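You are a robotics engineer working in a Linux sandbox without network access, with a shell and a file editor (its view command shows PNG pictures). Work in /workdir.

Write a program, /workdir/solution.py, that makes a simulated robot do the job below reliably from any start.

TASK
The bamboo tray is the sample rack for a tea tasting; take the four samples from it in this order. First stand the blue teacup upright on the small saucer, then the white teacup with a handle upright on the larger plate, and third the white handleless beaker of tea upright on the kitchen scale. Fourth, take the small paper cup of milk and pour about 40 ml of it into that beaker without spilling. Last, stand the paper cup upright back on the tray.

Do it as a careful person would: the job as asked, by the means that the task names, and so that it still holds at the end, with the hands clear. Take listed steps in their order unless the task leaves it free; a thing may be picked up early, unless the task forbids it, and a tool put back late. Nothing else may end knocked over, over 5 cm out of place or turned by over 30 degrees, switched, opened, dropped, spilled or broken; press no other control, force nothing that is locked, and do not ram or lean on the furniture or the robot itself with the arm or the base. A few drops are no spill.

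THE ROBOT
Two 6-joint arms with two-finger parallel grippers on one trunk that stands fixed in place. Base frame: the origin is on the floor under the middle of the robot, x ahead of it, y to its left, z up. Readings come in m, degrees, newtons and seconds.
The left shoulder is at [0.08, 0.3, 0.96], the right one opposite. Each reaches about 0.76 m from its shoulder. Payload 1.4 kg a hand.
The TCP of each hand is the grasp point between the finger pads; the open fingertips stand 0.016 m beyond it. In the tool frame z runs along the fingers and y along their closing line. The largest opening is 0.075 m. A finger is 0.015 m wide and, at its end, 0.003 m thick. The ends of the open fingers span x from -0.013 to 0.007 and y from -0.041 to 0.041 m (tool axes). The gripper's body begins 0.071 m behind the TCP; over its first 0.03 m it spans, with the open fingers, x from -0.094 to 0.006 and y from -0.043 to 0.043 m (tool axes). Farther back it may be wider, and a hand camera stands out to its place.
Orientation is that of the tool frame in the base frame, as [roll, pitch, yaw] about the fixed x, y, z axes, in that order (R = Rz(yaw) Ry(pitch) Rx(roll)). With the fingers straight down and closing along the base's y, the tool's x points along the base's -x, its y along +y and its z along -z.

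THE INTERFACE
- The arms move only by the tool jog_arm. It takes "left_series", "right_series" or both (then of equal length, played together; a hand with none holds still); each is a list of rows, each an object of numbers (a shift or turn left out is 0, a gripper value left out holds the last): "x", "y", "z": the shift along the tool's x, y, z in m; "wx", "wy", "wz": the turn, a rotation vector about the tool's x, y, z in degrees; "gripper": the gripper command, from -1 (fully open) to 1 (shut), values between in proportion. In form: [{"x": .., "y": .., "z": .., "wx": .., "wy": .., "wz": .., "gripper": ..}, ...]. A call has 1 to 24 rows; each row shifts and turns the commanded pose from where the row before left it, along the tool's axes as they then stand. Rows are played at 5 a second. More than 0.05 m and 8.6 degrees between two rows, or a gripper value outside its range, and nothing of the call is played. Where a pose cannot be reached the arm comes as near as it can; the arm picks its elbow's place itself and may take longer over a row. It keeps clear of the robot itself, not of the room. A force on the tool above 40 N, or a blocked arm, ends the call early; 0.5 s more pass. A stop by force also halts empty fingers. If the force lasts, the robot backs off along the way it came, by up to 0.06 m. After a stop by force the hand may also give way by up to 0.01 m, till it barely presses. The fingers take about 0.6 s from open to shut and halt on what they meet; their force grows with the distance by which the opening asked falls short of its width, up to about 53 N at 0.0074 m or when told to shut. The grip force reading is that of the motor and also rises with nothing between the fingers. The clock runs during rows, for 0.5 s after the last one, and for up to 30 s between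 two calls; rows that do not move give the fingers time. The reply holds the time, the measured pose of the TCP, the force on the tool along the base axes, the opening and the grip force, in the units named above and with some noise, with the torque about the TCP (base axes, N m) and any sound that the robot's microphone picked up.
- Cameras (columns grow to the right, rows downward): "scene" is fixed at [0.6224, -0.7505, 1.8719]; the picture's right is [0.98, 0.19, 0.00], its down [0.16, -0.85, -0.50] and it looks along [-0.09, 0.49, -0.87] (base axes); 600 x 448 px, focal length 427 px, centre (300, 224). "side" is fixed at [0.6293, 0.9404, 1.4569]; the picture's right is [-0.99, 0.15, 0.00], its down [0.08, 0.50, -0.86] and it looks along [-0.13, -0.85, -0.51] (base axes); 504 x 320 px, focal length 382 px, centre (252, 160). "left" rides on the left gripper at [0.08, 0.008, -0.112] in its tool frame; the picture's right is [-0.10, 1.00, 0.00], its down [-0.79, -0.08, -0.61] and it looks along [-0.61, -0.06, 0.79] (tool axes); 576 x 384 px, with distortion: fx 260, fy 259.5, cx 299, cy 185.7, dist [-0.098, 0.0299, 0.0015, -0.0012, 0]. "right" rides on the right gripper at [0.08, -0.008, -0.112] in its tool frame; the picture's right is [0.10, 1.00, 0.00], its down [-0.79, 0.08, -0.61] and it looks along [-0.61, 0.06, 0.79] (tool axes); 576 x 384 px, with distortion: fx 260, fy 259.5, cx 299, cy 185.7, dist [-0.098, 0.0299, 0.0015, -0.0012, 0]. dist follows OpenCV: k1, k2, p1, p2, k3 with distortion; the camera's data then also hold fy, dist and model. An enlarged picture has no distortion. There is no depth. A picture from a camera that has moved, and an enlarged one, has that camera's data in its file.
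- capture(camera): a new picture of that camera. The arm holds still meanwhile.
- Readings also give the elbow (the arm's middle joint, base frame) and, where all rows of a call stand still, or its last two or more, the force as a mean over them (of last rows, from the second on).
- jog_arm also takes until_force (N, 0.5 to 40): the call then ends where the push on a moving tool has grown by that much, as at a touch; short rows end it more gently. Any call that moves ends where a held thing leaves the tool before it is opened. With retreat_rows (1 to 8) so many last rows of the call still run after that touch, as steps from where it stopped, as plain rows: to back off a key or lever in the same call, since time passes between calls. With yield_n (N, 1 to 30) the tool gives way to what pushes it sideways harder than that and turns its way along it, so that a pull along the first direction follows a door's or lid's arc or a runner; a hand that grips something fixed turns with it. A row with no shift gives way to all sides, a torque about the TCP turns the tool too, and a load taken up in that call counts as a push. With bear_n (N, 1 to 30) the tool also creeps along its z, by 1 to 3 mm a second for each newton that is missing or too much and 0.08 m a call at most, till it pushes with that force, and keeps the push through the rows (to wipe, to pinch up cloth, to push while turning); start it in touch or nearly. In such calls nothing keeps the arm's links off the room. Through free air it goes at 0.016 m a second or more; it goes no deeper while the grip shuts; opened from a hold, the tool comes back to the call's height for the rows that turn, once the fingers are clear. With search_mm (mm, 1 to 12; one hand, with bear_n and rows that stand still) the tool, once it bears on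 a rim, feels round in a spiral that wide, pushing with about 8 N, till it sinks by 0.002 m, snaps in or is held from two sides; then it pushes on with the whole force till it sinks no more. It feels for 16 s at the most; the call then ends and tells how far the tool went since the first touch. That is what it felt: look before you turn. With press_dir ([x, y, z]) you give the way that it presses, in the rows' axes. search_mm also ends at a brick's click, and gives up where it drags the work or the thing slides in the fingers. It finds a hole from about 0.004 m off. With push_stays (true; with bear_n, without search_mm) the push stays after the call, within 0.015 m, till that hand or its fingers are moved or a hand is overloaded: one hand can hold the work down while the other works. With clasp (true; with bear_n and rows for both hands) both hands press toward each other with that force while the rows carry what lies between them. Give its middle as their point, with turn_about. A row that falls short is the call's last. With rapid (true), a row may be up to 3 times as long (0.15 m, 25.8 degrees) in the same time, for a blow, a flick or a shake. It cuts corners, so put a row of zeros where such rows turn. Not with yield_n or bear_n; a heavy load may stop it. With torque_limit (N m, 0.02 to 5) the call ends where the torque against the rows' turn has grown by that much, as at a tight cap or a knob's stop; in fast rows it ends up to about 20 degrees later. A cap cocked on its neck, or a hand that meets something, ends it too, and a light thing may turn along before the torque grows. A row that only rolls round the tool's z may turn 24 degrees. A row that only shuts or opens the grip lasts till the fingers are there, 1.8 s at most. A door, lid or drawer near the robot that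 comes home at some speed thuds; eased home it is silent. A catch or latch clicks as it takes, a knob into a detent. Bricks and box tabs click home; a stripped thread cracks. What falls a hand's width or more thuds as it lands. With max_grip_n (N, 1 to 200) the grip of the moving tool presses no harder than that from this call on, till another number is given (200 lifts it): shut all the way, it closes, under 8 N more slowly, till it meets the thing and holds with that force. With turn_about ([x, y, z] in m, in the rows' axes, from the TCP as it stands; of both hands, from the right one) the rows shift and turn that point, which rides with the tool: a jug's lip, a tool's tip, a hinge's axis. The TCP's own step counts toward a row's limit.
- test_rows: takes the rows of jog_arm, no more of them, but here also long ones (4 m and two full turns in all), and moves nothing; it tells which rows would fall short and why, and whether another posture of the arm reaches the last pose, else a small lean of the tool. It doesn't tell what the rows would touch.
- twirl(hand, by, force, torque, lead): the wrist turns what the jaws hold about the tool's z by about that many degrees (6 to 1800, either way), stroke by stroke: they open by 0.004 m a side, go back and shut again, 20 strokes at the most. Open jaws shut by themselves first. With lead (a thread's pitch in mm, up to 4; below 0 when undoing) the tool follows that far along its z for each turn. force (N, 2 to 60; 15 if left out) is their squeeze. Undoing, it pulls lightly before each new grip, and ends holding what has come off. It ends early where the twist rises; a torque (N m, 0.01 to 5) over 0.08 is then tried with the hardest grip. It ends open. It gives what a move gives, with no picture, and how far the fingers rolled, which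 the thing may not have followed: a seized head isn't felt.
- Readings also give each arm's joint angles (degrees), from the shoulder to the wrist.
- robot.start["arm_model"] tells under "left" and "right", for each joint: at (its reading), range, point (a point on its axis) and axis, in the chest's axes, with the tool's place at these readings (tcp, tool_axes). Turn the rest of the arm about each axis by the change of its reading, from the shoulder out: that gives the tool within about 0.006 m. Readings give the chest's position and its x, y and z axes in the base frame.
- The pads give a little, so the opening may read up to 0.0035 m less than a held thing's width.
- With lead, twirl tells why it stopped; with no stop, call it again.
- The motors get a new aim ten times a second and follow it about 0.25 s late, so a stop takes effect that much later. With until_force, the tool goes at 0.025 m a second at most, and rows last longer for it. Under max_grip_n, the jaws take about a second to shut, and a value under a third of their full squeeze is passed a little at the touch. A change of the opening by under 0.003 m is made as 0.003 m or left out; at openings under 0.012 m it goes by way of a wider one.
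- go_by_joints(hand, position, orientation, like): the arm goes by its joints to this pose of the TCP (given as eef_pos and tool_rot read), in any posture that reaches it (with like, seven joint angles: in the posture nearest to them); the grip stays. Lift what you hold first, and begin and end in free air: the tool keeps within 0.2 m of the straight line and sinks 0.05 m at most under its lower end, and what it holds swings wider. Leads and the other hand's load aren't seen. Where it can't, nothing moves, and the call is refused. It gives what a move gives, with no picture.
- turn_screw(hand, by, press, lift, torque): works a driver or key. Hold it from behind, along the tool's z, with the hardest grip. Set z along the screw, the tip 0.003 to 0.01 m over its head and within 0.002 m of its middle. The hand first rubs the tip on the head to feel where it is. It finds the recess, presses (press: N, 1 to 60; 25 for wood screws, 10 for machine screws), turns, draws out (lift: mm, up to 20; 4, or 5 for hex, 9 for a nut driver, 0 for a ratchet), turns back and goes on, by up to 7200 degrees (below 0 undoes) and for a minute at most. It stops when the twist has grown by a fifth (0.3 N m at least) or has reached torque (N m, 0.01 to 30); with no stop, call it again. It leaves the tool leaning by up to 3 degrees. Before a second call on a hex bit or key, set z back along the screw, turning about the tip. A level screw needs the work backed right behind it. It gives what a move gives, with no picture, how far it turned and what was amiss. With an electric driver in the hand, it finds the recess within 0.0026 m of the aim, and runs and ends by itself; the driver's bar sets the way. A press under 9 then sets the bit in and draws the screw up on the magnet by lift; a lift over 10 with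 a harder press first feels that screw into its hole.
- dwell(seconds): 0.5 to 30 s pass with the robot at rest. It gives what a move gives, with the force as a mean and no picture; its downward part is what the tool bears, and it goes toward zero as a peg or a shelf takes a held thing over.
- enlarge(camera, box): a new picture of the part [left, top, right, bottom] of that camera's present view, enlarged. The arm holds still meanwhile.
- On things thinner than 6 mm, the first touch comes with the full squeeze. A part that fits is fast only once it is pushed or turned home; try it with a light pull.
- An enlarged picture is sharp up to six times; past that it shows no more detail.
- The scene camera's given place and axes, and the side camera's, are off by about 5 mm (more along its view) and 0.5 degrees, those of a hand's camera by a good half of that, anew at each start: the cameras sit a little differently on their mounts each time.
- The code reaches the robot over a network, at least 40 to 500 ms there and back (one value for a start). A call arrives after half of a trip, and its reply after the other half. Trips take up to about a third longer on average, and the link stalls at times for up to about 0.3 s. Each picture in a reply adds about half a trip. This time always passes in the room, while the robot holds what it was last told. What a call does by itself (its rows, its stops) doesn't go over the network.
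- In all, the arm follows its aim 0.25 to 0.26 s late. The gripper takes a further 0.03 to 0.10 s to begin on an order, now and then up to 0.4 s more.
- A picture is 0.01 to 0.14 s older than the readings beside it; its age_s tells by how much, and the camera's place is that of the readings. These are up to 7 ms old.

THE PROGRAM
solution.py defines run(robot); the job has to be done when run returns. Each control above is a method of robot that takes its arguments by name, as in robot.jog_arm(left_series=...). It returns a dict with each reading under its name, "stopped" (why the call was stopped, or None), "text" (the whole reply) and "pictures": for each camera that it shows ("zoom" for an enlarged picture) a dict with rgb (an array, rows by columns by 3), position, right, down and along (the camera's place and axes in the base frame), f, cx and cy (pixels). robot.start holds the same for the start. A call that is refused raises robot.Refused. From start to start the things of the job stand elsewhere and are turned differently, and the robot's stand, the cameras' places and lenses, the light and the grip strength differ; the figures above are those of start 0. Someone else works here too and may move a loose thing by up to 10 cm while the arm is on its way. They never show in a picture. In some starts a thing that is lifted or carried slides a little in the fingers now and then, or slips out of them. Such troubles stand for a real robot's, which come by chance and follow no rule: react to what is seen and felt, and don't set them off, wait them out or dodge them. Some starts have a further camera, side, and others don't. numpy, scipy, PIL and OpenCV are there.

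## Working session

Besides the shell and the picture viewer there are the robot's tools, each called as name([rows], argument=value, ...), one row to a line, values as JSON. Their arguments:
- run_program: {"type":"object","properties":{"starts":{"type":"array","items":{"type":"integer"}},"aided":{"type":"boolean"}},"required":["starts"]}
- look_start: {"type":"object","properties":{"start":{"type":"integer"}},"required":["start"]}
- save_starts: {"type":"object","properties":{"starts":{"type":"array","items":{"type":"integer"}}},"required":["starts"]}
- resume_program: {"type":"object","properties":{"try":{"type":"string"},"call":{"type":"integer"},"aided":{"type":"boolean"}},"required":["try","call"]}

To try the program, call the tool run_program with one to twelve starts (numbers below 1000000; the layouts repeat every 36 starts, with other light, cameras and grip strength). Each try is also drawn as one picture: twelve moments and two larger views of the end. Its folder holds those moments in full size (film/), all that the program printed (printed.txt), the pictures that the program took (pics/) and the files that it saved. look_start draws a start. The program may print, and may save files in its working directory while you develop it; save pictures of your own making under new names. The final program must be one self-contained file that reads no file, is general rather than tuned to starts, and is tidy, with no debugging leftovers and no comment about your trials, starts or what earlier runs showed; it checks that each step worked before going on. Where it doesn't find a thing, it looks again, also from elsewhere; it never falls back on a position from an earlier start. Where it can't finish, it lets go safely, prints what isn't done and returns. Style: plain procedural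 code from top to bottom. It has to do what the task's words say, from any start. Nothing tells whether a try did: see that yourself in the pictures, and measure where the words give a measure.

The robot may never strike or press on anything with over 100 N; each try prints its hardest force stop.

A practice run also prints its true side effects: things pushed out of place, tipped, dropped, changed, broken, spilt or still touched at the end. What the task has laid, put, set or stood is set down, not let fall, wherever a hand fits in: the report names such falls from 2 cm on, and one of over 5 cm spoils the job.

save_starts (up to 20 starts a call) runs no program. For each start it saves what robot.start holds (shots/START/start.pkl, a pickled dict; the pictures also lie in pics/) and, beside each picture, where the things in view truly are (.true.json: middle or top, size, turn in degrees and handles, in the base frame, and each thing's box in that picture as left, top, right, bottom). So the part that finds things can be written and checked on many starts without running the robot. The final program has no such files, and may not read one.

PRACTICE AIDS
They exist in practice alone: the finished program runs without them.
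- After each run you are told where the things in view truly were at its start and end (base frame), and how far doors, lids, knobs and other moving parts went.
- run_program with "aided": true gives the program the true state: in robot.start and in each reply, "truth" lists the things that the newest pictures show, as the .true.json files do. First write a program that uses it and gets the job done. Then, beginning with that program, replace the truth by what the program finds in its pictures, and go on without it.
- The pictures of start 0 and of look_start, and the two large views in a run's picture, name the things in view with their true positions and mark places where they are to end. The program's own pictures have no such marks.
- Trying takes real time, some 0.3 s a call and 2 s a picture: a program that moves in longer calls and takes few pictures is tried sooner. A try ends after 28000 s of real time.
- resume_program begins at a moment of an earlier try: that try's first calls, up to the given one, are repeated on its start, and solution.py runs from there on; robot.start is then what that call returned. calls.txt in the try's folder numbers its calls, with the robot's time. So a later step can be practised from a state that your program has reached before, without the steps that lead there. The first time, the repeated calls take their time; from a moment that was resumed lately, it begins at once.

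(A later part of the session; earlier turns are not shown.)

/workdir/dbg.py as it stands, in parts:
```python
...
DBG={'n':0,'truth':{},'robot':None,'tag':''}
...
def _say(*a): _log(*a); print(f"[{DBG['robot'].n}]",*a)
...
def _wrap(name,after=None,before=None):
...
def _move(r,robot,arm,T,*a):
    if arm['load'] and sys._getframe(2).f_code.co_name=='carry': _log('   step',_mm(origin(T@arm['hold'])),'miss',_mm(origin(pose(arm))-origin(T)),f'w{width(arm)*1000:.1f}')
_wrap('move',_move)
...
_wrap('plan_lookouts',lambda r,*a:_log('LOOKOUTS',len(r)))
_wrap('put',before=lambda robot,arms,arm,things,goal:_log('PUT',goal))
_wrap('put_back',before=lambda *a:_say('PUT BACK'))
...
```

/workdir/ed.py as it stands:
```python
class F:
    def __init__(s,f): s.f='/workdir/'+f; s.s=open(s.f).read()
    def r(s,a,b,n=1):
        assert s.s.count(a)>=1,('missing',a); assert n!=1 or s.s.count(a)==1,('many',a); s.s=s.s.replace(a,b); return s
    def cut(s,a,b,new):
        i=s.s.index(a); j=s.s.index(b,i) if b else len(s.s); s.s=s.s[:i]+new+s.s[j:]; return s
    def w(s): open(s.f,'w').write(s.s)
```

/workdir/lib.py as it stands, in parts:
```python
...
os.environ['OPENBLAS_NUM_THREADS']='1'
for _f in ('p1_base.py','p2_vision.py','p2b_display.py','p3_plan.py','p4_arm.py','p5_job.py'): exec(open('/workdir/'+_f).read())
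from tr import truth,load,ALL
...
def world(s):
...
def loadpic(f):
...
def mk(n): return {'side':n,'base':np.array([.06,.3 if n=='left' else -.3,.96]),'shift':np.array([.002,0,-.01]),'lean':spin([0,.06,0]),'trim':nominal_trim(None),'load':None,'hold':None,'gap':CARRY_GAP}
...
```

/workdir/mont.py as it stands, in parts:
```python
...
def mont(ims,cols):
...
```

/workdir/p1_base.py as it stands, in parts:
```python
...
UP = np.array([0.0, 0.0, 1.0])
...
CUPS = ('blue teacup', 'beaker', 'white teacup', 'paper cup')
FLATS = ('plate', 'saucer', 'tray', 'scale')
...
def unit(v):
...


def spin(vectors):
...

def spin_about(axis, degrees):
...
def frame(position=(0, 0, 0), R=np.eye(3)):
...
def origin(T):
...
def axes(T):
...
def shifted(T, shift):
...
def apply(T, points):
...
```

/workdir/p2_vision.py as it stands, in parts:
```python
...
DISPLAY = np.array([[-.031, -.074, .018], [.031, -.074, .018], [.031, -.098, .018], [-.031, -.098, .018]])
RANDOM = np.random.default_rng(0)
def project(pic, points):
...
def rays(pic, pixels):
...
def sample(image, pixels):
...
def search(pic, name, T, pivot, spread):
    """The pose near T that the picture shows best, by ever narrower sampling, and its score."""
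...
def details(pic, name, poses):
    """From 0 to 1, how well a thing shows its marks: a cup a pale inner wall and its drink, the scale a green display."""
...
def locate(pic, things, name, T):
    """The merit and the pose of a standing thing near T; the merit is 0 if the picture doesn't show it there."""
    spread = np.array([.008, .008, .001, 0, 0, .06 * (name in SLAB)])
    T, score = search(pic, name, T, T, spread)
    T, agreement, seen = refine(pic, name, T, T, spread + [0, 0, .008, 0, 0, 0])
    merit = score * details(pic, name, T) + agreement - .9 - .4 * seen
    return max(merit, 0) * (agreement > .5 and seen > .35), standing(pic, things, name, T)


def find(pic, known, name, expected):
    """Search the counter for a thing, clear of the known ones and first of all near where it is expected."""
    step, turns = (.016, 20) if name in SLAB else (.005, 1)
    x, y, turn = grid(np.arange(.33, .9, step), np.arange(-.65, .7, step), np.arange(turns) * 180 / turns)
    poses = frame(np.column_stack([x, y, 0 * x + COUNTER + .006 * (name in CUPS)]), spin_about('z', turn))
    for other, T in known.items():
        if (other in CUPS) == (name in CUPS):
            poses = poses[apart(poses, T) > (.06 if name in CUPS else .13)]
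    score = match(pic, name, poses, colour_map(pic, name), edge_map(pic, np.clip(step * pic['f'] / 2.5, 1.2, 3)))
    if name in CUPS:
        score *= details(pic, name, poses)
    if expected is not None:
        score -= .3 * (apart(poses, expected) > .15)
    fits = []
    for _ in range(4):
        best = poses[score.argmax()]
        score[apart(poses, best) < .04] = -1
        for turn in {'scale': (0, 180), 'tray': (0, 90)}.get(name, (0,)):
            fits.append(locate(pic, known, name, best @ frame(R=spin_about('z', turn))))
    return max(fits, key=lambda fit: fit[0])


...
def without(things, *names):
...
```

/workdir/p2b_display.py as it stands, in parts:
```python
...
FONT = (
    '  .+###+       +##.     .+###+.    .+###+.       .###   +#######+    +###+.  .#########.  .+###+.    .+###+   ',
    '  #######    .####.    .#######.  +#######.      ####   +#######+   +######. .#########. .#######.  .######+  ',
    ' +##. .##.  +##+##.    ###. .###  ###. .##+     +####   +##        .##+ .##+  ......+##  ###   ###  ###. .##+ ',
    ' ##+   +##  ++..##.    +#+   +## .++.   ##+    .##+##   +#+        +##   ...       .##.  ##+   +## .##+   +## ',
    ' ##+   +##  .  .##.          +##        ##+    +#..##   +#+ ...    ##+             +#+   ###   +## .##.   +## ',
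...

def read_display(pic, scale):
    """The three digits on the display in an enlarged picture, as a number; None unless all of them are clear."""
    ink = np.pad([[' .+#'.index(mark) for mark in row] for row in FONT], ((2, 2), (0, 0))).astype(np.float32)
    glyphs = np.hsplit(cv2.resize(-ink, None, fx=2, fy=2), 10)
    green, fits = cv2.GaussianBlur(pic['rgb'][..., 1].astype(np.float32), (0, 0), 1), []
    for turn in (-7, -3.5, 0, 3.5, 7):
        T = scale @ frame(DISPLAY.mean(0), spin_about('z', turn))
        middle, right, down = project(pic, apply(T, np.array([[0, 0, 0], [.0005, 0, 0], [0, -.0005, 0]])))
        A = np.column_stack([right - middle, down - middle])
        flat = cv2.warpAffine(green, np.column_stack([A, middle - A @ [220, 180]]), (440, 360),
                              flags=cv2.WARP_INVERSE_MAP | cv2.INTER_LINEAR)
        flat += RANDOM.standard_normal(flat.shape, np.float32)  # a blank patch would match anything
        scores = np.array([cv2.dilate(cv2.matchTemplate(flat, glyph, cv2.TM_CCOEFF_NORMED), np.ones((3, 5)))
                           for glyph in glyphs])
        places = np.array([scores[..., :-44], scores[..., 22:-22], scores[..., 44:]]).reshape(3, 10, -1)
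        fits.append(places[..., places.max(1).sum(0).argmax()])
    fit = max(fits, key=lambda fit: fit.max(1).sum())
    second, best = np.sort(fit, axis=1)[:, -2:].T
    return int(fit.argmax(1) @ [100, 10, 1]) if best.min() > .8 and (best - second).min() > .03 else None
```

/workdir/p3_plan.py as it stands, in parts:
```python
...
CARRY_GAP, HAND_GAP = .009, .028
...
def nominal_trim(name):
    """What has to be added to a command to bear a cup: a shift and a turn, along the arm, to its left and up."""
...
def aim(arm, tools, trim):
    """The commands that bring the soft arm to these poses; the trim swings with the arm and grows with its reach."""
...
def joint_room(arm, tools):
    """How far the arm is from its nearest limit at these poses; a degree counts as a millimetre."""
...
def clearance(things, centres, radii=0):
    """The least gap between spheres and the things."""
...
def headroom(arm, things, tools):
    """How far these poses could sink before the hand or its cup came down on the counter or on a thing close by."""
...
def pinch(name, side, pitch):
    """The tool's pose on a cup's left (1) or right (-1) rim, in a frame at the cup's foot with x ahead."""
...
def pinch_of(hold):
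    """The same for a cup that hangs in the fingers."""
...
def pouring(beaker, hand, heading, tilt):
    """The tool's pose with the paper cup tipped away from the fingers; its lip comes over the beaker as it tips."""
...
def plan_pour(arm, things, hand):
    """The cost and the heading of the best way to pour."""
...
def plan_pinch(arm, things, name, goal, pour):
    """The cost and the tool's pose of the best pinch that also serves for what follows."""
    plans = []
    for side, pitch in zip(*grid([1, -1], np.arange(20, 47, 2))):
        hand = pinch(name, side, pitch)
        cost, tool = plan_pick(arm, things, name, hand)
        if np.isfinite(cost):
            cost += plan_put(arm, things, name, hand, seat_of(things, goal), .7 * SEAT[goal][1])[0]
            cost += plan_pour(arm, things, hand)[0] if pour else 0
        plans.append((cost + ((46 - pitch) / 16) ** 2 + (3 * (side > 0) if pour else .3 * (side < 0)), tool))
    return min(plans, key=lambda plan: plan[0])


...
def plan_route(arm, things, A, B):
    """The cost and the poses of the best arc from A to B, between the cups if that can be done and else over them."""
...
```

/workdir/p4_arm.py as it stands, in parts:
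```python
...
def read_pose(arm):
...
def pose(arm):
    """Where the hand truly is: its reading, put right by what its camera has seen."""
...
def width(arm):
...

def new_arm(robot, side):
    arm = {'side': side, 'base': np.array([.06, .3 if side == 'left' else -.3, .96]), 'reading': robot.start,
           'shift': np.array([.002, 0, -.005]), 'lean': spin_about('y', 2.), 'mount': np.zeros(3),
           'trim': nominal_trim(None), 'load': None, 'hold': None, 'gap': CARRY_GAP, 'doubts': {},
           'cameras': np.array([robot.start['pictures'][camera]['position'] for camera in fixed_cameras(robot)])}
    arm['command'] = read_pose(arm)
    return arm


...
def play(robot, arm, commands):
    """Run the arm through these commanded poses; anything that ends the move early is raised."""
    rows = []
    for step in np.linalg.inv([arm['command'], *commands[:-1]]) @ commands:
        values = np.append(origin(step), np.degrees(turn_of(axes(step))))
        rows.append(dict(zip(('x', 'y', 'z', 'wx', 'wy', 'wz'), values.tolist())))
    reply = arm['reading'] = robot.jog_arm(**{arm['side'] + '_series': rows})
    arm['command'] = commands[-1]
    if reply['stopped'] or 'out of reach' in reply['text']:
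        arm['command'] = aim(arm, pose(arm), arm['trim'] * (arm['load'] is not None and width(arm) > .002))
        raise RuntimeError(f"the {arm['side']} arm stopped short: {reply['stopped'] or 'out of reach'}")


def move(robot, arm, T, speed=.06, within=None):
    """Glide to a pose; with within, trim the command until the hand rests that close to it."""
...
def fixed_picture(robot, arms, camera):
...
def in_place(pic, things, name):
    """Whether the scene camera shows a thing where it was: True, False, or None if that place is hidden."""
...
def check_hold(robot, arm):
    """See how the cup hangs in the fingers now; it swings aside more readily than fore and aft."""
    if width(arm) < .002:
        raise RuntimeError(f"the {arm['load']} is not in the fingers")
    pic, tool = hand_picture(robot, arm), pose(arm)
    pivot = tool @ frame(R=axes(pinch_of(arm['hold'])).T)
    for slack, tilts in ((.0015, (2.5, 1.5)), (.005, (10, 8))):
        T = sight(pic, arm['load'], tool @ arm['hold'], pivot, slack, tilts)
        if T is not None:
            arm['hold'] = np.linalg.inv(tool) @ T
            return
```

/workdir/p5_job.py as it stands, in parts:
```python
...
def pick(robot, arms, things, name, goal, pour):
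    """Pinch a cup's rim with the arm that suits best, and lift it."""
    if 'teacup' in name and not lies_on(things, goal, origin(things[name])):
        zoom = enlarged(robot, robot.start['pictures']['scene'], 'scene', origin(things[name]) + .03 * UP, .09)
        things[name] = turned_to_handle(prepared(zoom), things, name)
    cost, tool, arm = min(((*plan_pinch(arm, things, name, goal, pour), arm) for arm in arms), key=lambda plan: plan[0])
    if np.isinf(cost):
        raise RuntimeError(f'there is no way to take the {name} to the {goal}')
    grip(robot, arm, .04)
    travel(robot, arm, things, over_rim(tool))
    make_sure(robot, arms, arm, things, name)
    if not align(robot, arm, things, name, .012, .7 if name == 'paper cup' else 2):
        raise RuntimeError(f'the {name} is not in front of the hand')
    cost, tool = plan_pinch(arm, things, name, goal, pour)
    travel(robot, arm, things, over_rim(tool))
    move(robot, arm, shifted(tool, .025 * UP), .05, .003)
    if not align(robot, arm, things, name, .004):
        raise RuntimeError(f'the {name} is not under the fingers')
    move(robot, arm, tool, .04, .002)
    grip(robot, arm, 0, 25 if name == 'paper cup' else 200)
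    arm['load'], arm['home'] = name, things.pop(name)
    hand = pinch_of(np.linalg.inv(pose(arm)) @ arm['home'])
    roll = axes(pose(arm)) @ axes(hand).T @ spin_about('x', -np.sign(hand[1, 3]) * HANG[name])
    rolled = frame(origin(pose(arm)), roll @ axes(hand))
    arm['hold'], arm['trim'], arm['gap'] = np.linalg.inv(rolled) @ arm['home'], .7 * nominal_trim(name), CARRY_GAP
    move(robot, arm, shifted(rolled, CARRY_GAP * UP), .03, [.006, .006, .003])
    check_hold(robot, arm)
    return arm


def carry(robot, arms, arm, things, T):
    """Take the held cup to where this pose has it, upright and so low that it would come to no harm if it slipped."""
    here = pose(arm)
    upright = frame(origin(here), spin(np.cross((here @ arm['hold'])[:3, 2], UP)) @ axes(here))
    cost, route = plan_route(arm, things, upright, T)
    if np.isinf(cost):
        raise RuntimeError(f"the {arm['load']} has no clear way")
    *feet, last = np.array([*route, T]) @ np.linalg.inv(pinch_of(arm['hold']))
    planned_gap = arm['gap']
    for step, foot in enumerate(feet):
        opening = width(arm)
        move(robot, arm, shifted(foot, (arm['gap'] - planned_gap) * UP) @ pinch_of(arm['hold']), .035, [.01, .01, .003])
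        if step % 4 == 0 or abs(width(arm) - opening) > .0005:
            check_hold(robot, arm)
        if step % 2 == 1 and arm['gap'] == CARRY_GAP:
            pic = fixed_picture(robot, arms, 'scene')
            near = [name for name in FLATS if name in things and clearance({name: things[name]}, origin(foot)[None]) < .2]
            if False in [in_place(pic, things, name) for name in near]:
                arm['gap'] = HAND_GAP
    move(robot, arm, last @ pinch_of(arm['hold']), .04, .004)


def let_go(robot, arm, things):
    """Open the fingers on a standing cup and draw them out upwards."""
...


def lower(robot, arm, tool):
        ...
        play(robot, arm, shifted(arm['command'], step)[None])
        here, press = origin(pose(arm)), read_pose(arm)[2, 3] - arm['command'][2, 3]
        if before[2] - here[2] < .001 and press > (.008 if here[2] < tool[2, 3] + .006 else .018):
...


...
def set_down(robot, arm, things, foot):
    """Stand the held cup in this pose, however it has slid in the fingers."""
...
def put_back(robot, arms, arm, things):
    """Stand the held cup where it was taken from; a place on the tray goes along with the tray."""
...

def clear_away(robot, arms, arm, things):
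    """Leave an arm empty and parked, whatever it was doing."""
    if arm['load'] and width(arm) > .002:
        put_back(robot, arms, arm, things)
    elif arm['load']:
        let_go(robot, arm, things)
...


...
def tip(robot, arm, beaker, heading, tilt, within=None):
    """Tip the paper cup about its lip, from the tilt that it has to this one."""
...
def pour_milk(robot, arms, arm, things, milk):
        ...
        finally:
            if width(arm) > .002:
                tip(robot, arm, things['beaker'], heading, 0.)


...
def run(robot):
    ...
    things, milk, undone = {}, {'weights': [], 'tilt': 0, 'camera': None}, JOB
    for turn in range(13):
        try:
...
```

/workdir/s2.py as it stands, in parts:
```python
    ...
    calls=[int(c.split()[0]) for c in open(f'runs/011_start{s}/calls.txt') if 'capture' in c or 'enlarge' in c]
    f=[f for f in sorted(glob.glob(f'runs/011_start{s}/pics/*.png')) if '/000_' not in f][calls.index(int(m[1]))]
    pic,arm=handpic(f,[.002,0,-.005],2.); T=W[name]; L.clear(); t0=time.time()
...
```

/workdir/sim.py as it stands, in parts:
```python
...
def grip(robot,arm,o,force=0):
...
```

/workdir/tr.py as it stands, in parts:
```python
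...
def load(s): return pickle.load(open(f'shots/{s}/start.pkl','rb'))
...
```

```bash
cd /workdir; cat > c9.py <<'E'
from lib import *
W=world(1); arm=mk('left'); tilts=np.arange(0,91,15.); turn=np.arange(-60,61,3.)
for r in (.60,.64,.67):
  B=frame(arm['base']*[1,1,0]+[r,0,.928])
  for pitch in(26,30,34,38,42,46):
    hand=pinch('paper cup',-1,pitch); o=[]
    for k in (0,.3,.5,.7):
        T=pouring(B,hand,turn[:,None]+k*(np.minimum(tilts,75)-60),tilts); room=joint_room(arm,aim(arm,T,nominal_trim('paper cup')))*1000
        i=room.min(1).argmax(); o.append(f'k{k}: {room.min(1)[i]:.0f}@{turn[i]:.0f}')
    print(r,pitch,*o,room.max(0).round())
E
python3 c9.py; grep -h " shut\| hold" runs/01[3459]_*/log.txt runs/020_*/log.txt | grep -o " w[0-9.]*" | sort | uniq -c | sort -k2 -V | awk '{printf "%s:%s ",$2,$1}'; grep -n "w0\.\|w1\.\|w-" runs/011_start13/*.txt | head -5 | cut -c1-200
```

```text
0.6 26 k0: 25@9 k0.3: 25@27 k0.5: 25@36 k0.7: 25@42 [64. 59. 56. 54. 55. 43. 26.]
0.6 30 k0: 25@6 k0.3: 25@21 k0.5: 25@30 k0.7: 25@39 [62. 57. 53. 51. 53. 43. 26.]
0.6 34 k0: 24@0 k0.3: 25@15 k0.5: 25@24 k0.7: 25@30 [61. 55. 41. 44. 52. 44. 26.]
0.6 38 k0: 24@-6 k0.3: 24@3 k0.5: 25@9 k0.7: 25@15 [58. 42. 26. 31. 50. 44. 25.]
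0.6 42 k0: 9@-6 k0.3: 9@0 k0.5: 9@6 k0.7: 9@12 [51. 25.  9. 18. 48. 44. 25.]
0.6 46 k0: -8@-6 k0.3: -8@0 k0.5: -8@6 k0.7: -8@12 [41.  7. -8.  5. 41. 44. 25.]
0.64 26 k0: 24@-3 k0.3: 25@9 k0.5: 25@15 k0.7: 25@21 [56. 50. 37. 33. 45. 42. 26.]
0.64 30 k0: 19@-6 k0.3: 20@0 k0.5: 21@6 k0.7: 21@12 [54. 40. 22. 21. 39. 42. 26.]
0.64 34 k0: 5@-6 k0.3: 7@0 k0.5: 7@3 k0.7: 7@9 [52. 24.  7.  9. 30. 41. 25.]
0.64 38 k0: -9@-6 k0.3: -8@0 k0.5: -8@3 k0.7: -8@9 [41.  9. -8. -3. 22. 41. 25.]
0.64 42 k0: -25@-6 k0.3: -25@0 k0.5: -25@6 k0.7: -25@12 [ 26.  -9. -25. -17.  14.  40.  25.]
0.64 46 k0: -42@-6 k0.3: -42@0 k0.5: -42@6 k0.7: -42@12 [ 11. -26. -42. -30.   6.  39.  25.]
0.67 26 k0: 6@-6 k0.3: 6@3 k0.5: 6@6 k0.7: 6@9 [49. 29. 10.  6. 20. 39. 26.]
0.67 30 k0: -7@-6 k0.3: -7@0 k0.5: -6@6 k0.7: -6@12 [44. 14. -4. -6. 11. 38. 26.]
0.67 34 k0: -21@-6 k0.3: -20@0 k0.5: -20@6 k0.7: -19@9 [ 30.  -2. -19. -18.   3.  34.  25.]
0.67 38 k0: -35@-6 k0.3: -35@0 k0.5: -34@3 k0.7: -34@9 [ 16. -17. -34. -30.  -5.  28.  25.]
0.67 42 k0: -52@-6 k0.3: -51@0 k0.5: -51@3 k0.7: -51@9 [  1. -34. -51. -43. -13.  25.  25.]
0.67 46 k0: -68@-6 k0.3: -68@0 k0.5: -68@6 k0.7: -68@12 [-15. -52. -68. -56. -21.  21.  25.]
w3.2:11 w3.5:7 w3.6:10 w3.8:17 w3.9:2 w4.0:2 w4.1:12 w4.2:2 w4.3:33 w4.4:10 w4.5:21 w4.6:26 w4.7:103 w4.8:56 w4.9:18 w5.0:95 w5.1:87 w5.2:20 w5.3:230 w5.4:49 w5.5:138 w5.6:61 w5.7:70 w5.8:35 w5.9:79 w6.0:28 w6.1:28 w6.2:78 w6.3:28 w6.4:25 w6.5:39 w6.6:49 w6.7:40 w6.8:52 w6.9:11 w7.0:21 w7.1:26 w7.2:2 w7.3:14 w7.4:12 w7.5:8 w7.6:23 w7.7:22 w7.8:11 w7.9:1 w8.0:14 w8.1:9 w8.2:2 w8.3:1 w8.4:2 w9.3:1 w12.6:1 
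```

```bash
cd /workdir; sed -n '236,245p' runs/020_start109/log.txt | cut -c1-200; cat s1.py | head -30; python3 - <<'E'
from lib import *
import pickle
for k in (37,46,64,65):
    pic,name,T,a,r,tr=pickle.load(open(f'runs/020_start109/sight{k:03d}.pkl','rb')); print(k,origin(T),origin(r),tr[:2])
E
python3 - <<'E'
import cv2
from mont import mont
a=cv2.imread('runs/020_start108/ov235.jpg'); b=cv2.imread('runs/020_start109/ov063.jpg'); c=cv2.imread('runs/020_start108/ov309.jpg')
cv2.imwrite('v/a.png',mont([cv2.resize(x,None,fx=.7,fy=.7) for x in (a,c,b)],3))
E
```

```text
[442 620s]    step [542 211 935] miss [0 0 1] w5.4
[443 620s]   sight ov61 paper cup d [ 2 -1  1] tilt [-0.4 -1.2] q1.00 s0.54 
[443 620s]  hold l room 61 p[ 533  177 1034] pitch 23 lag[-6  2 -8] r[ 0.4  1.8 -0.1] w5.4 cup[544 210 937] tilt 1.2 true[542 196 936] 1
[444 622s]    step [542 211 935] miss [0 0 1] w5.4
[444 622s]   z 928 919 910 911 912 919 922 918 920 925 931 936 934 927 917 917 919 920 918 918 928 924 934 934 933 934 935 935
[445 622s]   sight ov62 paper cup d [0 1 0] tilt [-0.  -1.1] q1.00 s0.53 
[445 622s]  hold l room 62 p[ 533  177 1033] pitch 24 lag[-6  2 -8] r[ 0.3  1.5 -0.1] w5.4 cup[542 211 936] tilt 1.1 true[541 196 935] 1
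[451 631s]  lowered miss [ 0 -1  0] l room 59 p[ 535  177 1013] pitch 24 lag[-2 -1  3] r[-0.2 -0.7 -0.2] w5.4 cup[543 210 916] tilt 0.7 true[543 195 916] 0
[460 645s] survey ov63 lost [] tray[0 8] plate[2 5] scale[ 0 13] sauce[-1  0] blue [-1  4] white[3 3] beake[ 1 13] paper[ 0 11]
[460 645s] PICK paper cup
from lib import *
def handpic(f,shift,lean,mount=np.zeros(3),w=.04):
    pic=loadpic(f); side='left' if 'left' in f else 'right'; sg=1 if side=='left' else -1
    C=np.column_stack([pic['right'],pic['down'],pic['along']]); M=np.array([[-.1*sg,1,0],[-.79,-.08*sg,-.61],[-.61,-.06*sg,.79]]).T
    R=Rotation.from_matrix(C@M.T).as_matrix(); p=pic['position']-R@[.08,.008*sg,-.112]
    arm=mk(side); arm.update(shift=np.array(shift),lean=spin_about('y',lean),mount=mount,reading={side+'_eef_pos':p,side+'_tool_rot':Rotation.from_matrix(R).as_euler('xyz',degrees=True),side+'_width':w})
    return masked(prepared(as_true(arm,pic)),finger_bodies(arm)),arm
if __name__=='__main__':
  for s,n,err in((2,98,[0,-.012]),(2,107,[0,-.012]),(1,98,[.012,-.004]),(4,117,[-.006,0])):
    f=sorted(glob.glob(f'runs/011_start{s}/pics/*_left.png'),key=lambda f:abs(int(os.path.basename(f)[:3])-n-1))[0]
    pic,arm=handpic(f,[.002,0,-.01],3.); T=shifted(world(s)['beaker'],np.append(err,0)); pv=shifted(T,.03*UP)
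    x,y,z=grid(*[np.arange(-.04,.041,.003)]*3); poses=shifted(T,np.column_stack([x,y,z]))
    print(s,f)
    for blur in(4,2):
        sc=match(pic,'beaker',poses,colour_map(pic,'beaker'),edge_map(pic,blur))
        for k in range(3):
            i=sc.argmax(); F,m=search(pic,'beaker',poses[i],shifted(poses[i],.03*UP),np.array([.004]*3+[.035,.035,0])); F,q,seen=refine(pic,'beaker',F,pv,np.array([.005]*3+[.017,.017,0]))
            print(' ',blur,(origin(poses[i])-origin(T))*1000,round(sc[i],2),round(m,2),((origin(F)-origin(T))*1000).round(),round(q,2),round(seen,2)); sc[np.linalg.norm(origin(poses)-origin(poses[i]),axis=1)<.015]=0
37 [0.499 0.167 0.916] [0.499 0.171 0.917] (array([0.5  , 0.156, 0.916]), 0)
46 [0.542 0.21  0.916] [0.55  0.204 0.919] (array([0.541, 0.195, 0.916]), 0)
64 [0.543 0.206 0.916] [0.558 0.203 0.917] (array([0.543, 0.195, 0.916]), 0)
65 [0.543 0.206 0.916] [0.545 0.21  0.916] (array([0.543, 0.195, 0.916]), 0)
```

View /workdir/v/a.png

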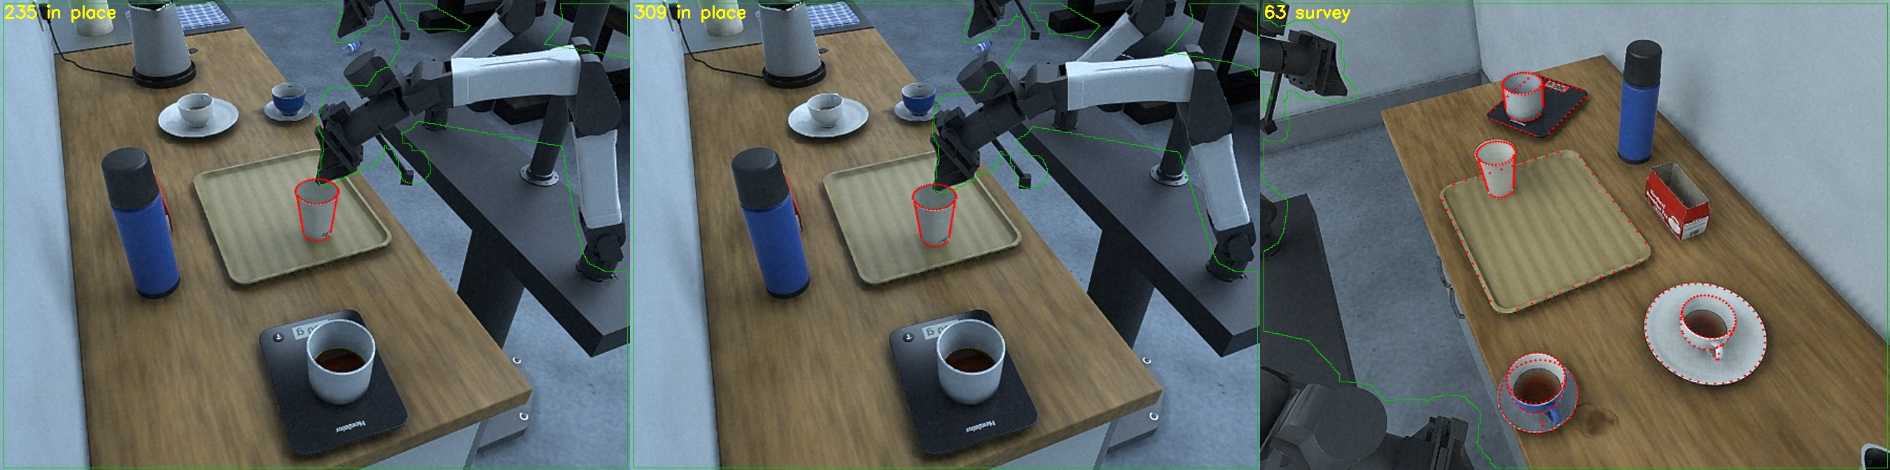

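```bash
cd /workdir; python3 - <<'E'
from lib import *
import re
d='runs/020_start108'
f=sorted(glob.glob(d+'/pics/*.png'),key=lambda f:int(os.path.basename(f).split('_')[0])); z=[i for i,x in enumerate(f) if 'zoom' in x and 'left' in f[i-1]]
g=re.findall(r'glance left (\w+)',open(d+'/log.txt').read()); print(len(z),len(g)); ims=[]
for k in [i for i,x in enumerate(g) if x=='None'][:6]+[1,7]:
    im=np.hstack([cv2.resize(cv2.imread(f[z[k]+j]),(288,192))[::-1,::-1] for j in(-1,0)]).copy(); cv2.putText(im,g[k],(5,20),0,.7,(0,255,255),2); ims.append(im)
cv2.imwrite('v/a.png',mont(ims,3))
R=[]
for fn in sorted(glob.glob('runs/01[459]_*/log.txt')+glob.glob('runs/020_*/log.txt')):
    L=open(fn).read().splitlines()
    for i,l in enumerate(L):
        m=re.search(r'PICK (.*)',l)
        if m:
            for l2 in L[i+1:i+4]:
                n=re.search(r'sight ov\d+ (.*?) d \[(.*?)\] tilt \[(.*?)\]',l2)
                if n: R.append((m[1],np.array(n[2].split(),float))); break
for n in CUPS: A=np.array([v for k,v in R if k==n]); print(n,len(A),A.mean(0).round(),A.std(0).round(),abs(A).max(0))
E
```

```text
62 62
blue teacup 22 [ 2.  6. -2.] [7. 9. 6.] [19. 19. 12.]
beaker 22 [-0. -2. -1.] [8. 8. 8.] [17. 16. 18.]
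white teacup 21 [-1.  4.  4.] [3. 6. 2.] [ 6. 18.  7.]
paper cup 28 [-6.  0.  4.] [7. 4. 2.] [21. 10.  8.]
```

View /workdir/v/a.png

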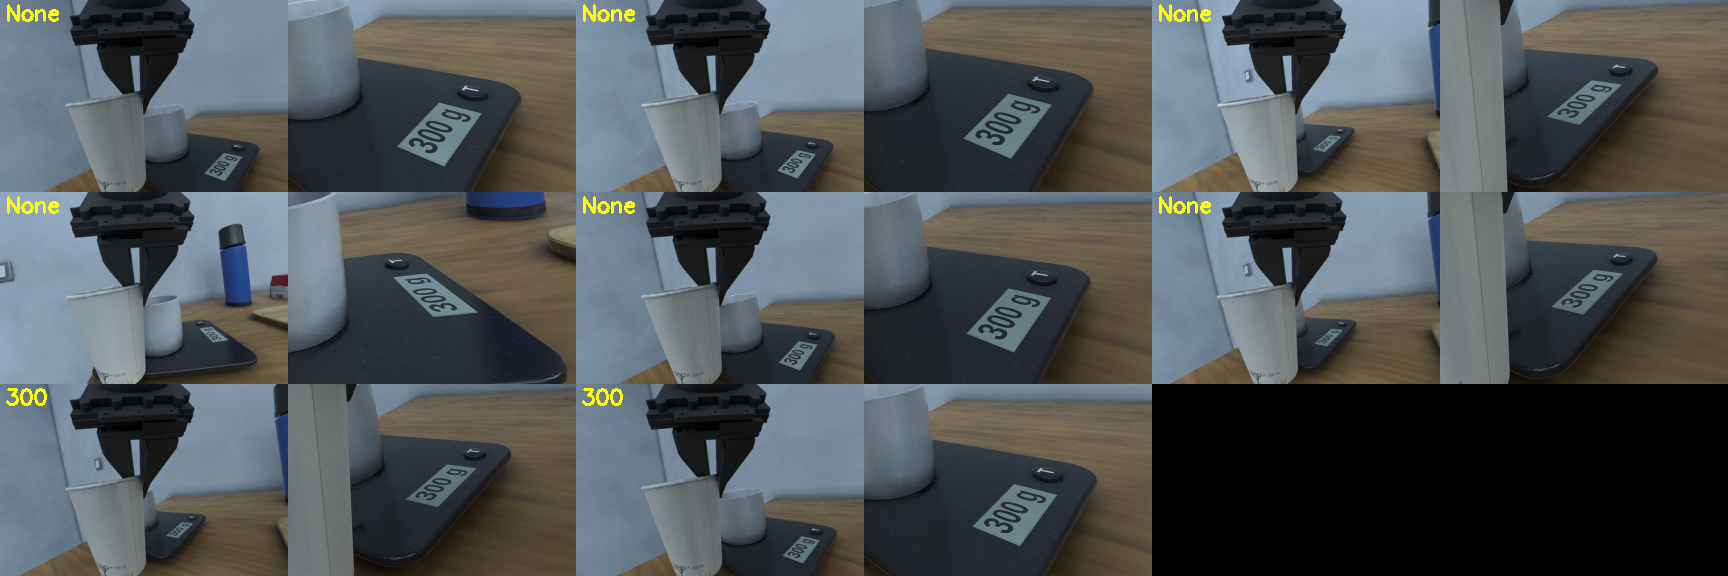

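```bash
cd /workdir; cp p2b_display.py old/p2b_v1.py; python3 - <<'E'
from ed import F
F('p2b_display.py').cut('def read_display',None,'''def digits_near(pic, T, reach):
    """The likeliest place of three digits in T's plane, within reach of it, and each one's scores for 0 to 9."""
    ink = np.pad([[' .+#'.index(mark) for mark in row] for row in FONT], ((2, 2), (0, 0))).astype(np.float32)
    glyphs = np.hsplit(cv2.resize(-ink, None, fx=2, fy=2), 10)
    x, y = np.meshgrid(np.arange(-reach - .017, reach + .017, .0005), np.arange(reach + .01, -reach - .01, -.0005))
    points = apply(T, np.dstack([x, y, 0 * x]))
    green = cv2.GaussianBlur(pic['rgb'][..., 1].astype(np.float32), (0, 0), 1)
    flat = sample(green, project(pic, points)) + RANDOM.standard_normal(x.shape, np.float32)  # never quite blank
    scores = np.array([cv2.dilate(cv2.matchTemplate(flat, glyph, cv2.TM_CCOEFF_NORMED), np.ones((3, 5)))
                       for glyph in glyphs])
    places = np.array([scores[..., :-44], scores[..., 22:-22], scores[..., 44:]])
    row, column = np.unravel_index(places.max(1).sum(0).argmax(), places.shape[2:])
    return points[row + 18, column + 33], places[..., row, column]


def read_display(pic, scale):
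    """The three digits on the display in an enlarged picture, as a number; None unless all of them are clear."""
    middle = apply(scale, DISPLAY).mean(0)
    for reach, turns, sizes in ((.08, [-5., 0., 5.], [1]), (.014, np.arange(-9, 10, 3.), [.86, .93, 1, 1.07, 1.15])):
        fits = [digits_near(pic, frame(pic['position'] + size * (middle - pic['position']),
                                       axes(scale) @ spin_about('z', turn)), reach)
                for turn in turns for size in sizes]
        middle, scores = max(fits, key=lambda fit: fit[1].max(1).sum())
    second, best = np.sort(scores, axis=1)[:, -2:].T
    return int(scores.argmax(1) @ [100, 10, 1]) if best.min() > .8 and (best - second).min() > .03 else None
''').w()
E
cat > tocr.py <<'E'
from lib import *
import re,collections
from multiprocessing import Pool
def one(d):
    s=int(d.split('start')[1]); T=world(s%36)['scale']; log=open(d+'/log.txt').read()
    f=sorted(glob.glob(d+'/pics/*zoom.png'),key=lambda f:int(os.path.basename(f).split('_')[0])); g=re.findall(r'glance (\w+) (\w+)',log)
    f=[x for x in f if np.linalg.norm(np.cross(apply(T,DISPLAY).mean(0)-loadpic(x)['position'],unit(rays(loadpic(x),[[250,170]])[0])))<.13][-len(g):] if g else []
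    if len(f)!=len(g): return d,'mismatch',len(f),len(g)
    C=collections.Counter(); t0=time.time()
    for x,(cam,v) in zip(f,g):
        r=str(read_display(loadpic(x),T)); C[cam+' same' if r==v and v!='None' else f'{cam} {v}->{r}']+=1
    return d[5:],dict(C),round((time.time()-t0)/max(len(f),1),2)
for r in Pool(2).map(one,sorted(sum([glob.glob(f'runs/{a}_*') for a in sys.argv[1:]],[]))): print(*r)
E
python3 tocr.py 014 015 019 020
```

```text
014_start10 {'scene same': 12, 'scene None->None': 7, 'side None->None': 7} 0.3
014_start11 {'scene same': 5, 'scene None->None': 1, 'side same': 15} 0.29
014_start14 {'scene None->None': 1, 'side None->None': 1, 'scene same': 20} 0.29
014_start15 {'scene same': 19} 0.25
014_start3 {'scene same': 24} 0.3
014_start7 {'scene same': 25} 0.29
015_start16 {'scene same': 18, 'scene None->None': 1} 0.37
015_start17 {} 0.0
015_start18 {'scene same': 22} 0.3
015_start19 {'scene same': 26} 0.32
015_start8 {'scene same': 13, 'scene None->None': 14} 0.34
015_start9 {'scene same': 12, 'scene None->None': 14} 0.41
019_start17 {'scene same': 17} 0.35
019_start74 {'scene same': 20} 0.41
019_start76 {'scene same': 22} 0.53
019_start91 {'scene 500->300': 1, 'scene 249->300': 1, 'side same': 26, 'scene None->None': 1} 0.39
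020_start108 {'left None->300': 21, 'left same': 41} 0.32
020_start109 {'left same': 3} 0.46
020_start114 {'left same': 12} 0.48
020_start120 {'left same': 27} 0.49
```

```bash
cd /workdir
python3 - <<'E'
from ed import F
f=F('p2_vision.py')
f.r("merit = score * details(pic, name, T) + agreement - .9 - .4 * seen","merit = score + agreement - .9 - .4 * seen")
f.r('''            fits.append(locate(pic, known, name, best @ frame(R=spin_about('z', turn))))
''','''            merit, T = locate(pic, known, name, best @ frame(R=spin_about('z', turn)))
            fits.append((merit + details(pic, name, T) - 1, T))
''')
f.w()
f=F('p3_plan.py')
f.r('''            cost += plan_pour(arm, things, hand)[0] if pour else 0
        plans.append((cost + ((46 - pitch) / 16) ** 2 + (3 * (side > 0) if pour else .3 * (side < 0)), tool))''','''            cost += plan_pour(arm, things, hand)[0] if pour else 0
        cost += ((46 - pitch) / 16) ** 2 + (max(30 - pitch, 0) / 3) ** 2 * (name == 'paper cup')
        plans.append((cost + (3 * (side > 0) if pour else .3 * (side < 0)), tool))''')
f.w()
f=F('p4_arm.py')
f.r('''def new_arm(''','''def holding(arm):
    return arm['load'] is not None and width(arm) > .0007


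def pressing(arm):
    """How far the hand stands above its command, as it does when something bears it."""
    return read_pose(arm)[2, 3] - arm['command'][2, 3]


def new_arm(''')
f.r("arm['trim'] * (arm['load'] is not None and width(arm) > .002))","arm['trim'] * holding(arm))")
f.r("    if width(arm) < .002:\n        raise","    if not holding(arm):\n        raise")
f.w()
f=F('p5_job.py')
f.r('''    move(robot, arm, tool, .04, .002)
''','''    move(robot, arm, tool, .04, .002)
    if pressing(arm) > .016:
        raise RuntimeError(f"the fingers have come down on the {name}'s rim")
''')
f.r("arm['load'], arm['home'] = name, things.pop(name)","arm['load'], arm['home'], arm['trail'] = name, things.pop(name), []")
f.cut('def carry(','def let_go','''def step_to(robot, arm, foot):
    move(robot, arm, foot @ pinch_of(arm['hold']), .035, [.01, .01, .003])


def way_to(robot, arm, things, T):
    """The held cup's poses on a clear way to this pose of the tool; from a tight spot it first goes back as it came."""
    while True:
        here = pose(arm)
        upright = frame(origin(here), spin(np.cross((here @ arm['hold'])[:3, 2], UP)) @ axes(here))
        cost, route = plan_route(arm, things, upright, T)
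        if np.isfinite(cost):
            return np.array([*route, T]) @ np.linalg.inv(pinch_of(arm['hold']))
        if not arm['trail']:
            raise RuntimeError(f"the {arm['load']} has no clear way")
        step_to(robot, arm, arm['trail'].pop())


def carry(robot, arms, arm, things, T):
    """Take the held cup to where this pose has it, upright and so low that it would come to no harm if it slipped."""
    *feet, last = way_to(robot, arm, things, T)
    planned_gap = arm['gap']
    for step, foot in enumerate(feet):
        opening = width(arm)
        arm['trail'].append(shifted(foot, (arm['gap'] - planned_gap) * UP))
        step_to(robot, arm, arm['trail'][-1])
        if step % 4 == 0 or abs(width(arm) - opening) > .0005:
            check_hold(robot, arm)
        if step % 2 == 1 and arm['gap'] == CARRY_GAP:
            pic = fixed_picture(robot, arms, 'scene')
            near = [name for name in FLATS if name in things and clearance({name: things[name]}, origin(foot)[None]) < .2]
            if False in [in_place(pic, things, name) for name in near]:
                arm['gap'] = HAND_GAP
    move(robot, arm, last @ pinch_of(arm['hold']), .04, .004)


''')
f.r("here, press = origin(pose(arm)), read_pose(arm)[2, 3] - arm['command'][2, 3]","here, press = origin(pose(arm)), pressing(arm)")
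f.r('''def clear_away(robot, arms, arm, things):
    """Leave an arm empty and parked, whatever it was doing."""
    if arm['load'] and width(arm) > .002:
        put_back(robot, arms, arm, things)
''','''def clear_away(robot, arms, arm, things, last_resort):
    """Leave an arm empty and parked, whatever it was doing; as a last resort its cup is stood right where it is."""
    if holding(arm) and last_resort:
        foot = pose(arm) @ np.linalg.inv(pinch_of(arm['hold']))
        set_down(robot, arm, things, shifted(foot, -headroom(arm, without(things, *CUPS), pose(arm)) * UP))
    elif holding(arm):
        put_back(robot, arms, arm, things)
''')
f.r("            if width(arm) > .002:\n                tip(","            if holding(arm):\n                tip(")
f.r("clear_away(robot, arms, arm, things)\n                else","clear_away(robot, arms, arm, things, turn > 12)\n                else")
f.r("for turn in range(13):","for turn in range(15):")
f.w()
F('dbg.py').r("sys._getframe(2).f_code.co_name=='carry'","sys._getframe(2).f_code.co_name=='step_to'").r("_wrap('put',","def _wake(r,robot,arm):\n    if DBG.get('empty'): grip(robot,arm,0,25); _say('EMPTY',width(arm)); grip(robot,arm,0); _say('EMPTY',width(arm)); grip(robot,arm,.04)\n_wrap('wake',_wake)\n_wrap('put',").w()
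E
python3 tdet.py; python3 sim.py 1 11 13 0; NOSIDE=1 python3 sim.py 1
```

```text
time 7.042468752861023
blue  lowest good 0.36(112) 0.49(80) 0.52(146) | margin 0.36-0.31beake(112) 0.58-0.34beake(74) 0.60-0.35beake(17) 0.62-0.37paper(5) | max bad 0.43
beake lowest good 0.67(39) 0.68(44) 0.69(108) | margin 0.74-0.30white(1) 0.80-0.36white(147) 0.78-0.33white(127) 0.76-0.28white(161) | max bad 0.37
white lowest good 0.69(150) 0.69(112) 0.71(37) | margin 0.69-0.65paper(112) 0.83-0.67paper(116) 0.74-0.58paper(79) 0.75-0.58paper(161) | max bad 0.67
paper lowest good 0.47(6) 0.47(42) 0.49(52) | margin 0.47-0.00plate(6) 0.47-0.00tray(42) 0.49-0.00plate(52) 0.78-0.29blue (40) | max bad 0.29
plate lowest good 0.69(147) 0.71(6) 0.75(116) | margin 0.69-0.01scale(147) 0.91-0.23sauce(1) 0.71-0.00scale(6) 1.06-0.35plate(153) | max bad 0.35
sauce lowest good 0.68(47) 0.69(6) 0.73(160) | margin 0.68-0.10sauce(47) 0.69-0.00scale(6) 0.95-0.22scale(163) 0.73-0.00scale(160) | max bad 0.26
tray lowest good 0.79(6) 0.81(4) 0.81(42) | margin 0.92-0.79tray(52) 0.98-0.85tray(86) 1.12-0.91tray(76) 1.12-0.90tray(112) | max bad 0.91
scale lowest good 0.73(82) 0.76(120) 0.78(14) | margin 0.88-0.84scale(53) 0.81-0.69scale(12) 0.78-0.65scale(48) 0.82-0.66scale(52) | max bad 0.84
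1  r45 r32 l36 l30 side-1 hid0 room 19 gap 8 cgap 20 x 430 z 937 calls 184 4s [] white teacup move<carry | white teacup tray 19
11  r45 r32 l36 l36 side-1 hid0 room 10 gap 15 cgap 18 x 479 z 937 calls 177 4s [] white teacup move<step_to | white teacup blue teacup 19
13  r45 r33 l36 l36 side-1 hid0 room 19 gap 21 cgap 18 x 463 z 937 calls 191 4s [] white teacup move<step_to | beaker tray 0
0  r45 r39 l36 l38 side-1 hid0 room 20 gap 21 cgap 18 x 439 z 939 calls 197 4s [] white teacup move<carry | beaker tray 0
1  r45 r32 l36 l30 side-1 hid0 room 19 gap 8 cgap 20 x 430 z 937 calls 184 4s [] white teacup move<carry | white teacup tray 19
```

```bash
cd /workdir && ls && wc -l p*.py dbg.py o_*.py && cat build.sh && cat p1_base.py
```

```text
build.sh
c1.py
c2.py
c3.py
c4.py
c5.py
c6.py
c7.py
c8.py
c9.py
core.py
cstat.py
dbg.py
ed.py
exp.py
lib.py
mont.py
mov.py
o_move.py
o_noside.py
o_own.py
ocr0.py
ocr1.py
ocr2.py
old
ov.py
p1_base.py
p2_vision.py
p2b_display.py
p3_plan.py
p4_arm.py
p5_job.py
pics
pours.py
reach.py
runs
s1.py
s2.py
s3.py
seen.pkl
shots
sim.py
solution.py
start0
t1.py
tdet.py
tocr.py
tplan.py
tr.py
v
vis.py
vis2.py
  105 p1_base.py
  337 p2_vision.py
   48 p2b_display.py
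  280 p3_plan.py
  253 p4_arm.py
  300 p5_job.py
   12 pours.py
  115 dbg.py
   17 o_move.py
    1 o_noside.py
    9 o_own.py
 1477 total
cd /workdir; cat p1_base.py p2_vision.py p2b_display.py p3_plan.py p4_arm.py p5_job.py "$@" > solution.py; python3 -m pyflakes solution.py 2>/dev/null; python3 -c "import solution"
"""Serve a tea tasting: three cups go from the tray to their places, then 40 ml of milk into the beaker.

Every cup is carried by a pinch of its rim. A fixed camera finds the things, the hand's camera guides the
fingers, and the scale's display meters the milk. Lengths are in metres, and a pose is a 4 x 4 matrix.
"""
import cv2
import numpy as np
from scipy.ndimage import map_coordinates
from scipy.spatial.transform import Rotation

UP = np.array([0.0, 0.0, 1.0])
COUNTER, FRONT_EDGE = .91, .31

# Round things as (radius, height) from foot to rim; flat things as half length, half width, corner radius, height.
TEACUP = [(.022, 0), (.022, .006), (.0255, .009), (.0325, .015), (.037, .022), (.040, .030), (.0415, .039),
          (.0425, .050), (.043, .061)]
PROFILE = {
    'blue teacup': TEACUP,
    'white teacup': TEACUP,
    'beaker': [(.040, 0), (.0435, .003), (.045, .009), (.0457, .040), (.0465, .0775)],
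    'paper cup': [(.0266, 0), (.0374, .094), (.0392, .0965)],
    'saucer': [(.061, .0155)],
    'plate': [(.0992, .0195)],
}
SLAB = {'scale': (.085, .110, .020, .018), 'tray': (.181, .159, .030, .016)}
CUPS = ('blue teacup', 'beaker', 'white teacup', 'paper cup')
FLATS = ('plate', 'saucer', 'tray', 'scale')
THINGS = ('tray',) + CUPS + FLATS  # the tray twice: to tell where the cups are, and then with the cups masked out
HANDLE = np.array([[.052, 0, .052], [.062, 0, .049], [.066, 0, .040], [.061, 0, .030], [.050, 0, .024]])

# For what a cup may stand on: the height of its seat, and how far from the middle a cup may stand.
SEAT = {'saucer': (.004, .012), 'plate': (.006, .035), 'scale': (.018, .040), 'tray': (.006, .100)}


# ---------------------------------------------------------------- geometry

def unit(v):
    return v / np.linalg.norm(v, axis=-1, keepdims=True)


def spin(vectors):
    vectors = np.asarray(vectors, float)
    return Rotation.from_rotvec(vectors.reshape(-1, 3)).as_matrix().reshape(vectors.shape + (3,))


def spin_about(axis, degrees):
    return spin(np.radians(degrees)[..., None] * np.eye(3)['xyz'.index(axis)])


def turn_of(R):
    return Rotation.from_matrix(R).as_rotvec()


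def frame(position=(0, 0, 0), R=np.eye(3)):
    position = np.asarray(position, float)
    T = np.zeros(np.broadcast_shapes(position.shape[:-1], R.shape[:-2]) + (4, 4))
    T[..., :3, :3], T[..., :3, 3], T[..., 3, 3] = R, position, 1
    return T


def origin(T):
    return T[..., :3, 3]


def axes(T):
    return T[..., :3, :3]


def shifted(T, shift):
    return frame(origin(T) + shift, axes(T))


def apply(T, points):
    return points @ np.swapaxes(axes(T), -1, -2) + origin(T)[..., None, :]


def heading_of(v):
    return np.degrees(np.arctan2(v[..., 1], v[..., 0]))


def tilt_of(T):
    return np.degrees(np.arccos(np.clip(T[2, 2], -1, 1)))


def apart(A, B):
    return np.linalg.norm((origin(A) - origin(B))[..., :2], axis=-1)


def angle_between(A, B):
    return np.degrees(np.linalg.norm(turn_of(axes(A).T @ axes(B))))


def tool_axes(heading, pitch):
    """The tool pointing along a heading and so many degrees below level, with its fingers side by side."""
    return spin_about('z', heading) @ spin_about('y', pitch + 90)


def grid(*values):
    return [v.ravel() for v in np.meshgrid(*values, indexing='ij')]


def circle(count):
    angles = np.arange(count) * 2 * np.pi / count
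    return np.column_stack([np.cos(angles), np.sin(angles), 0 * angles])
```

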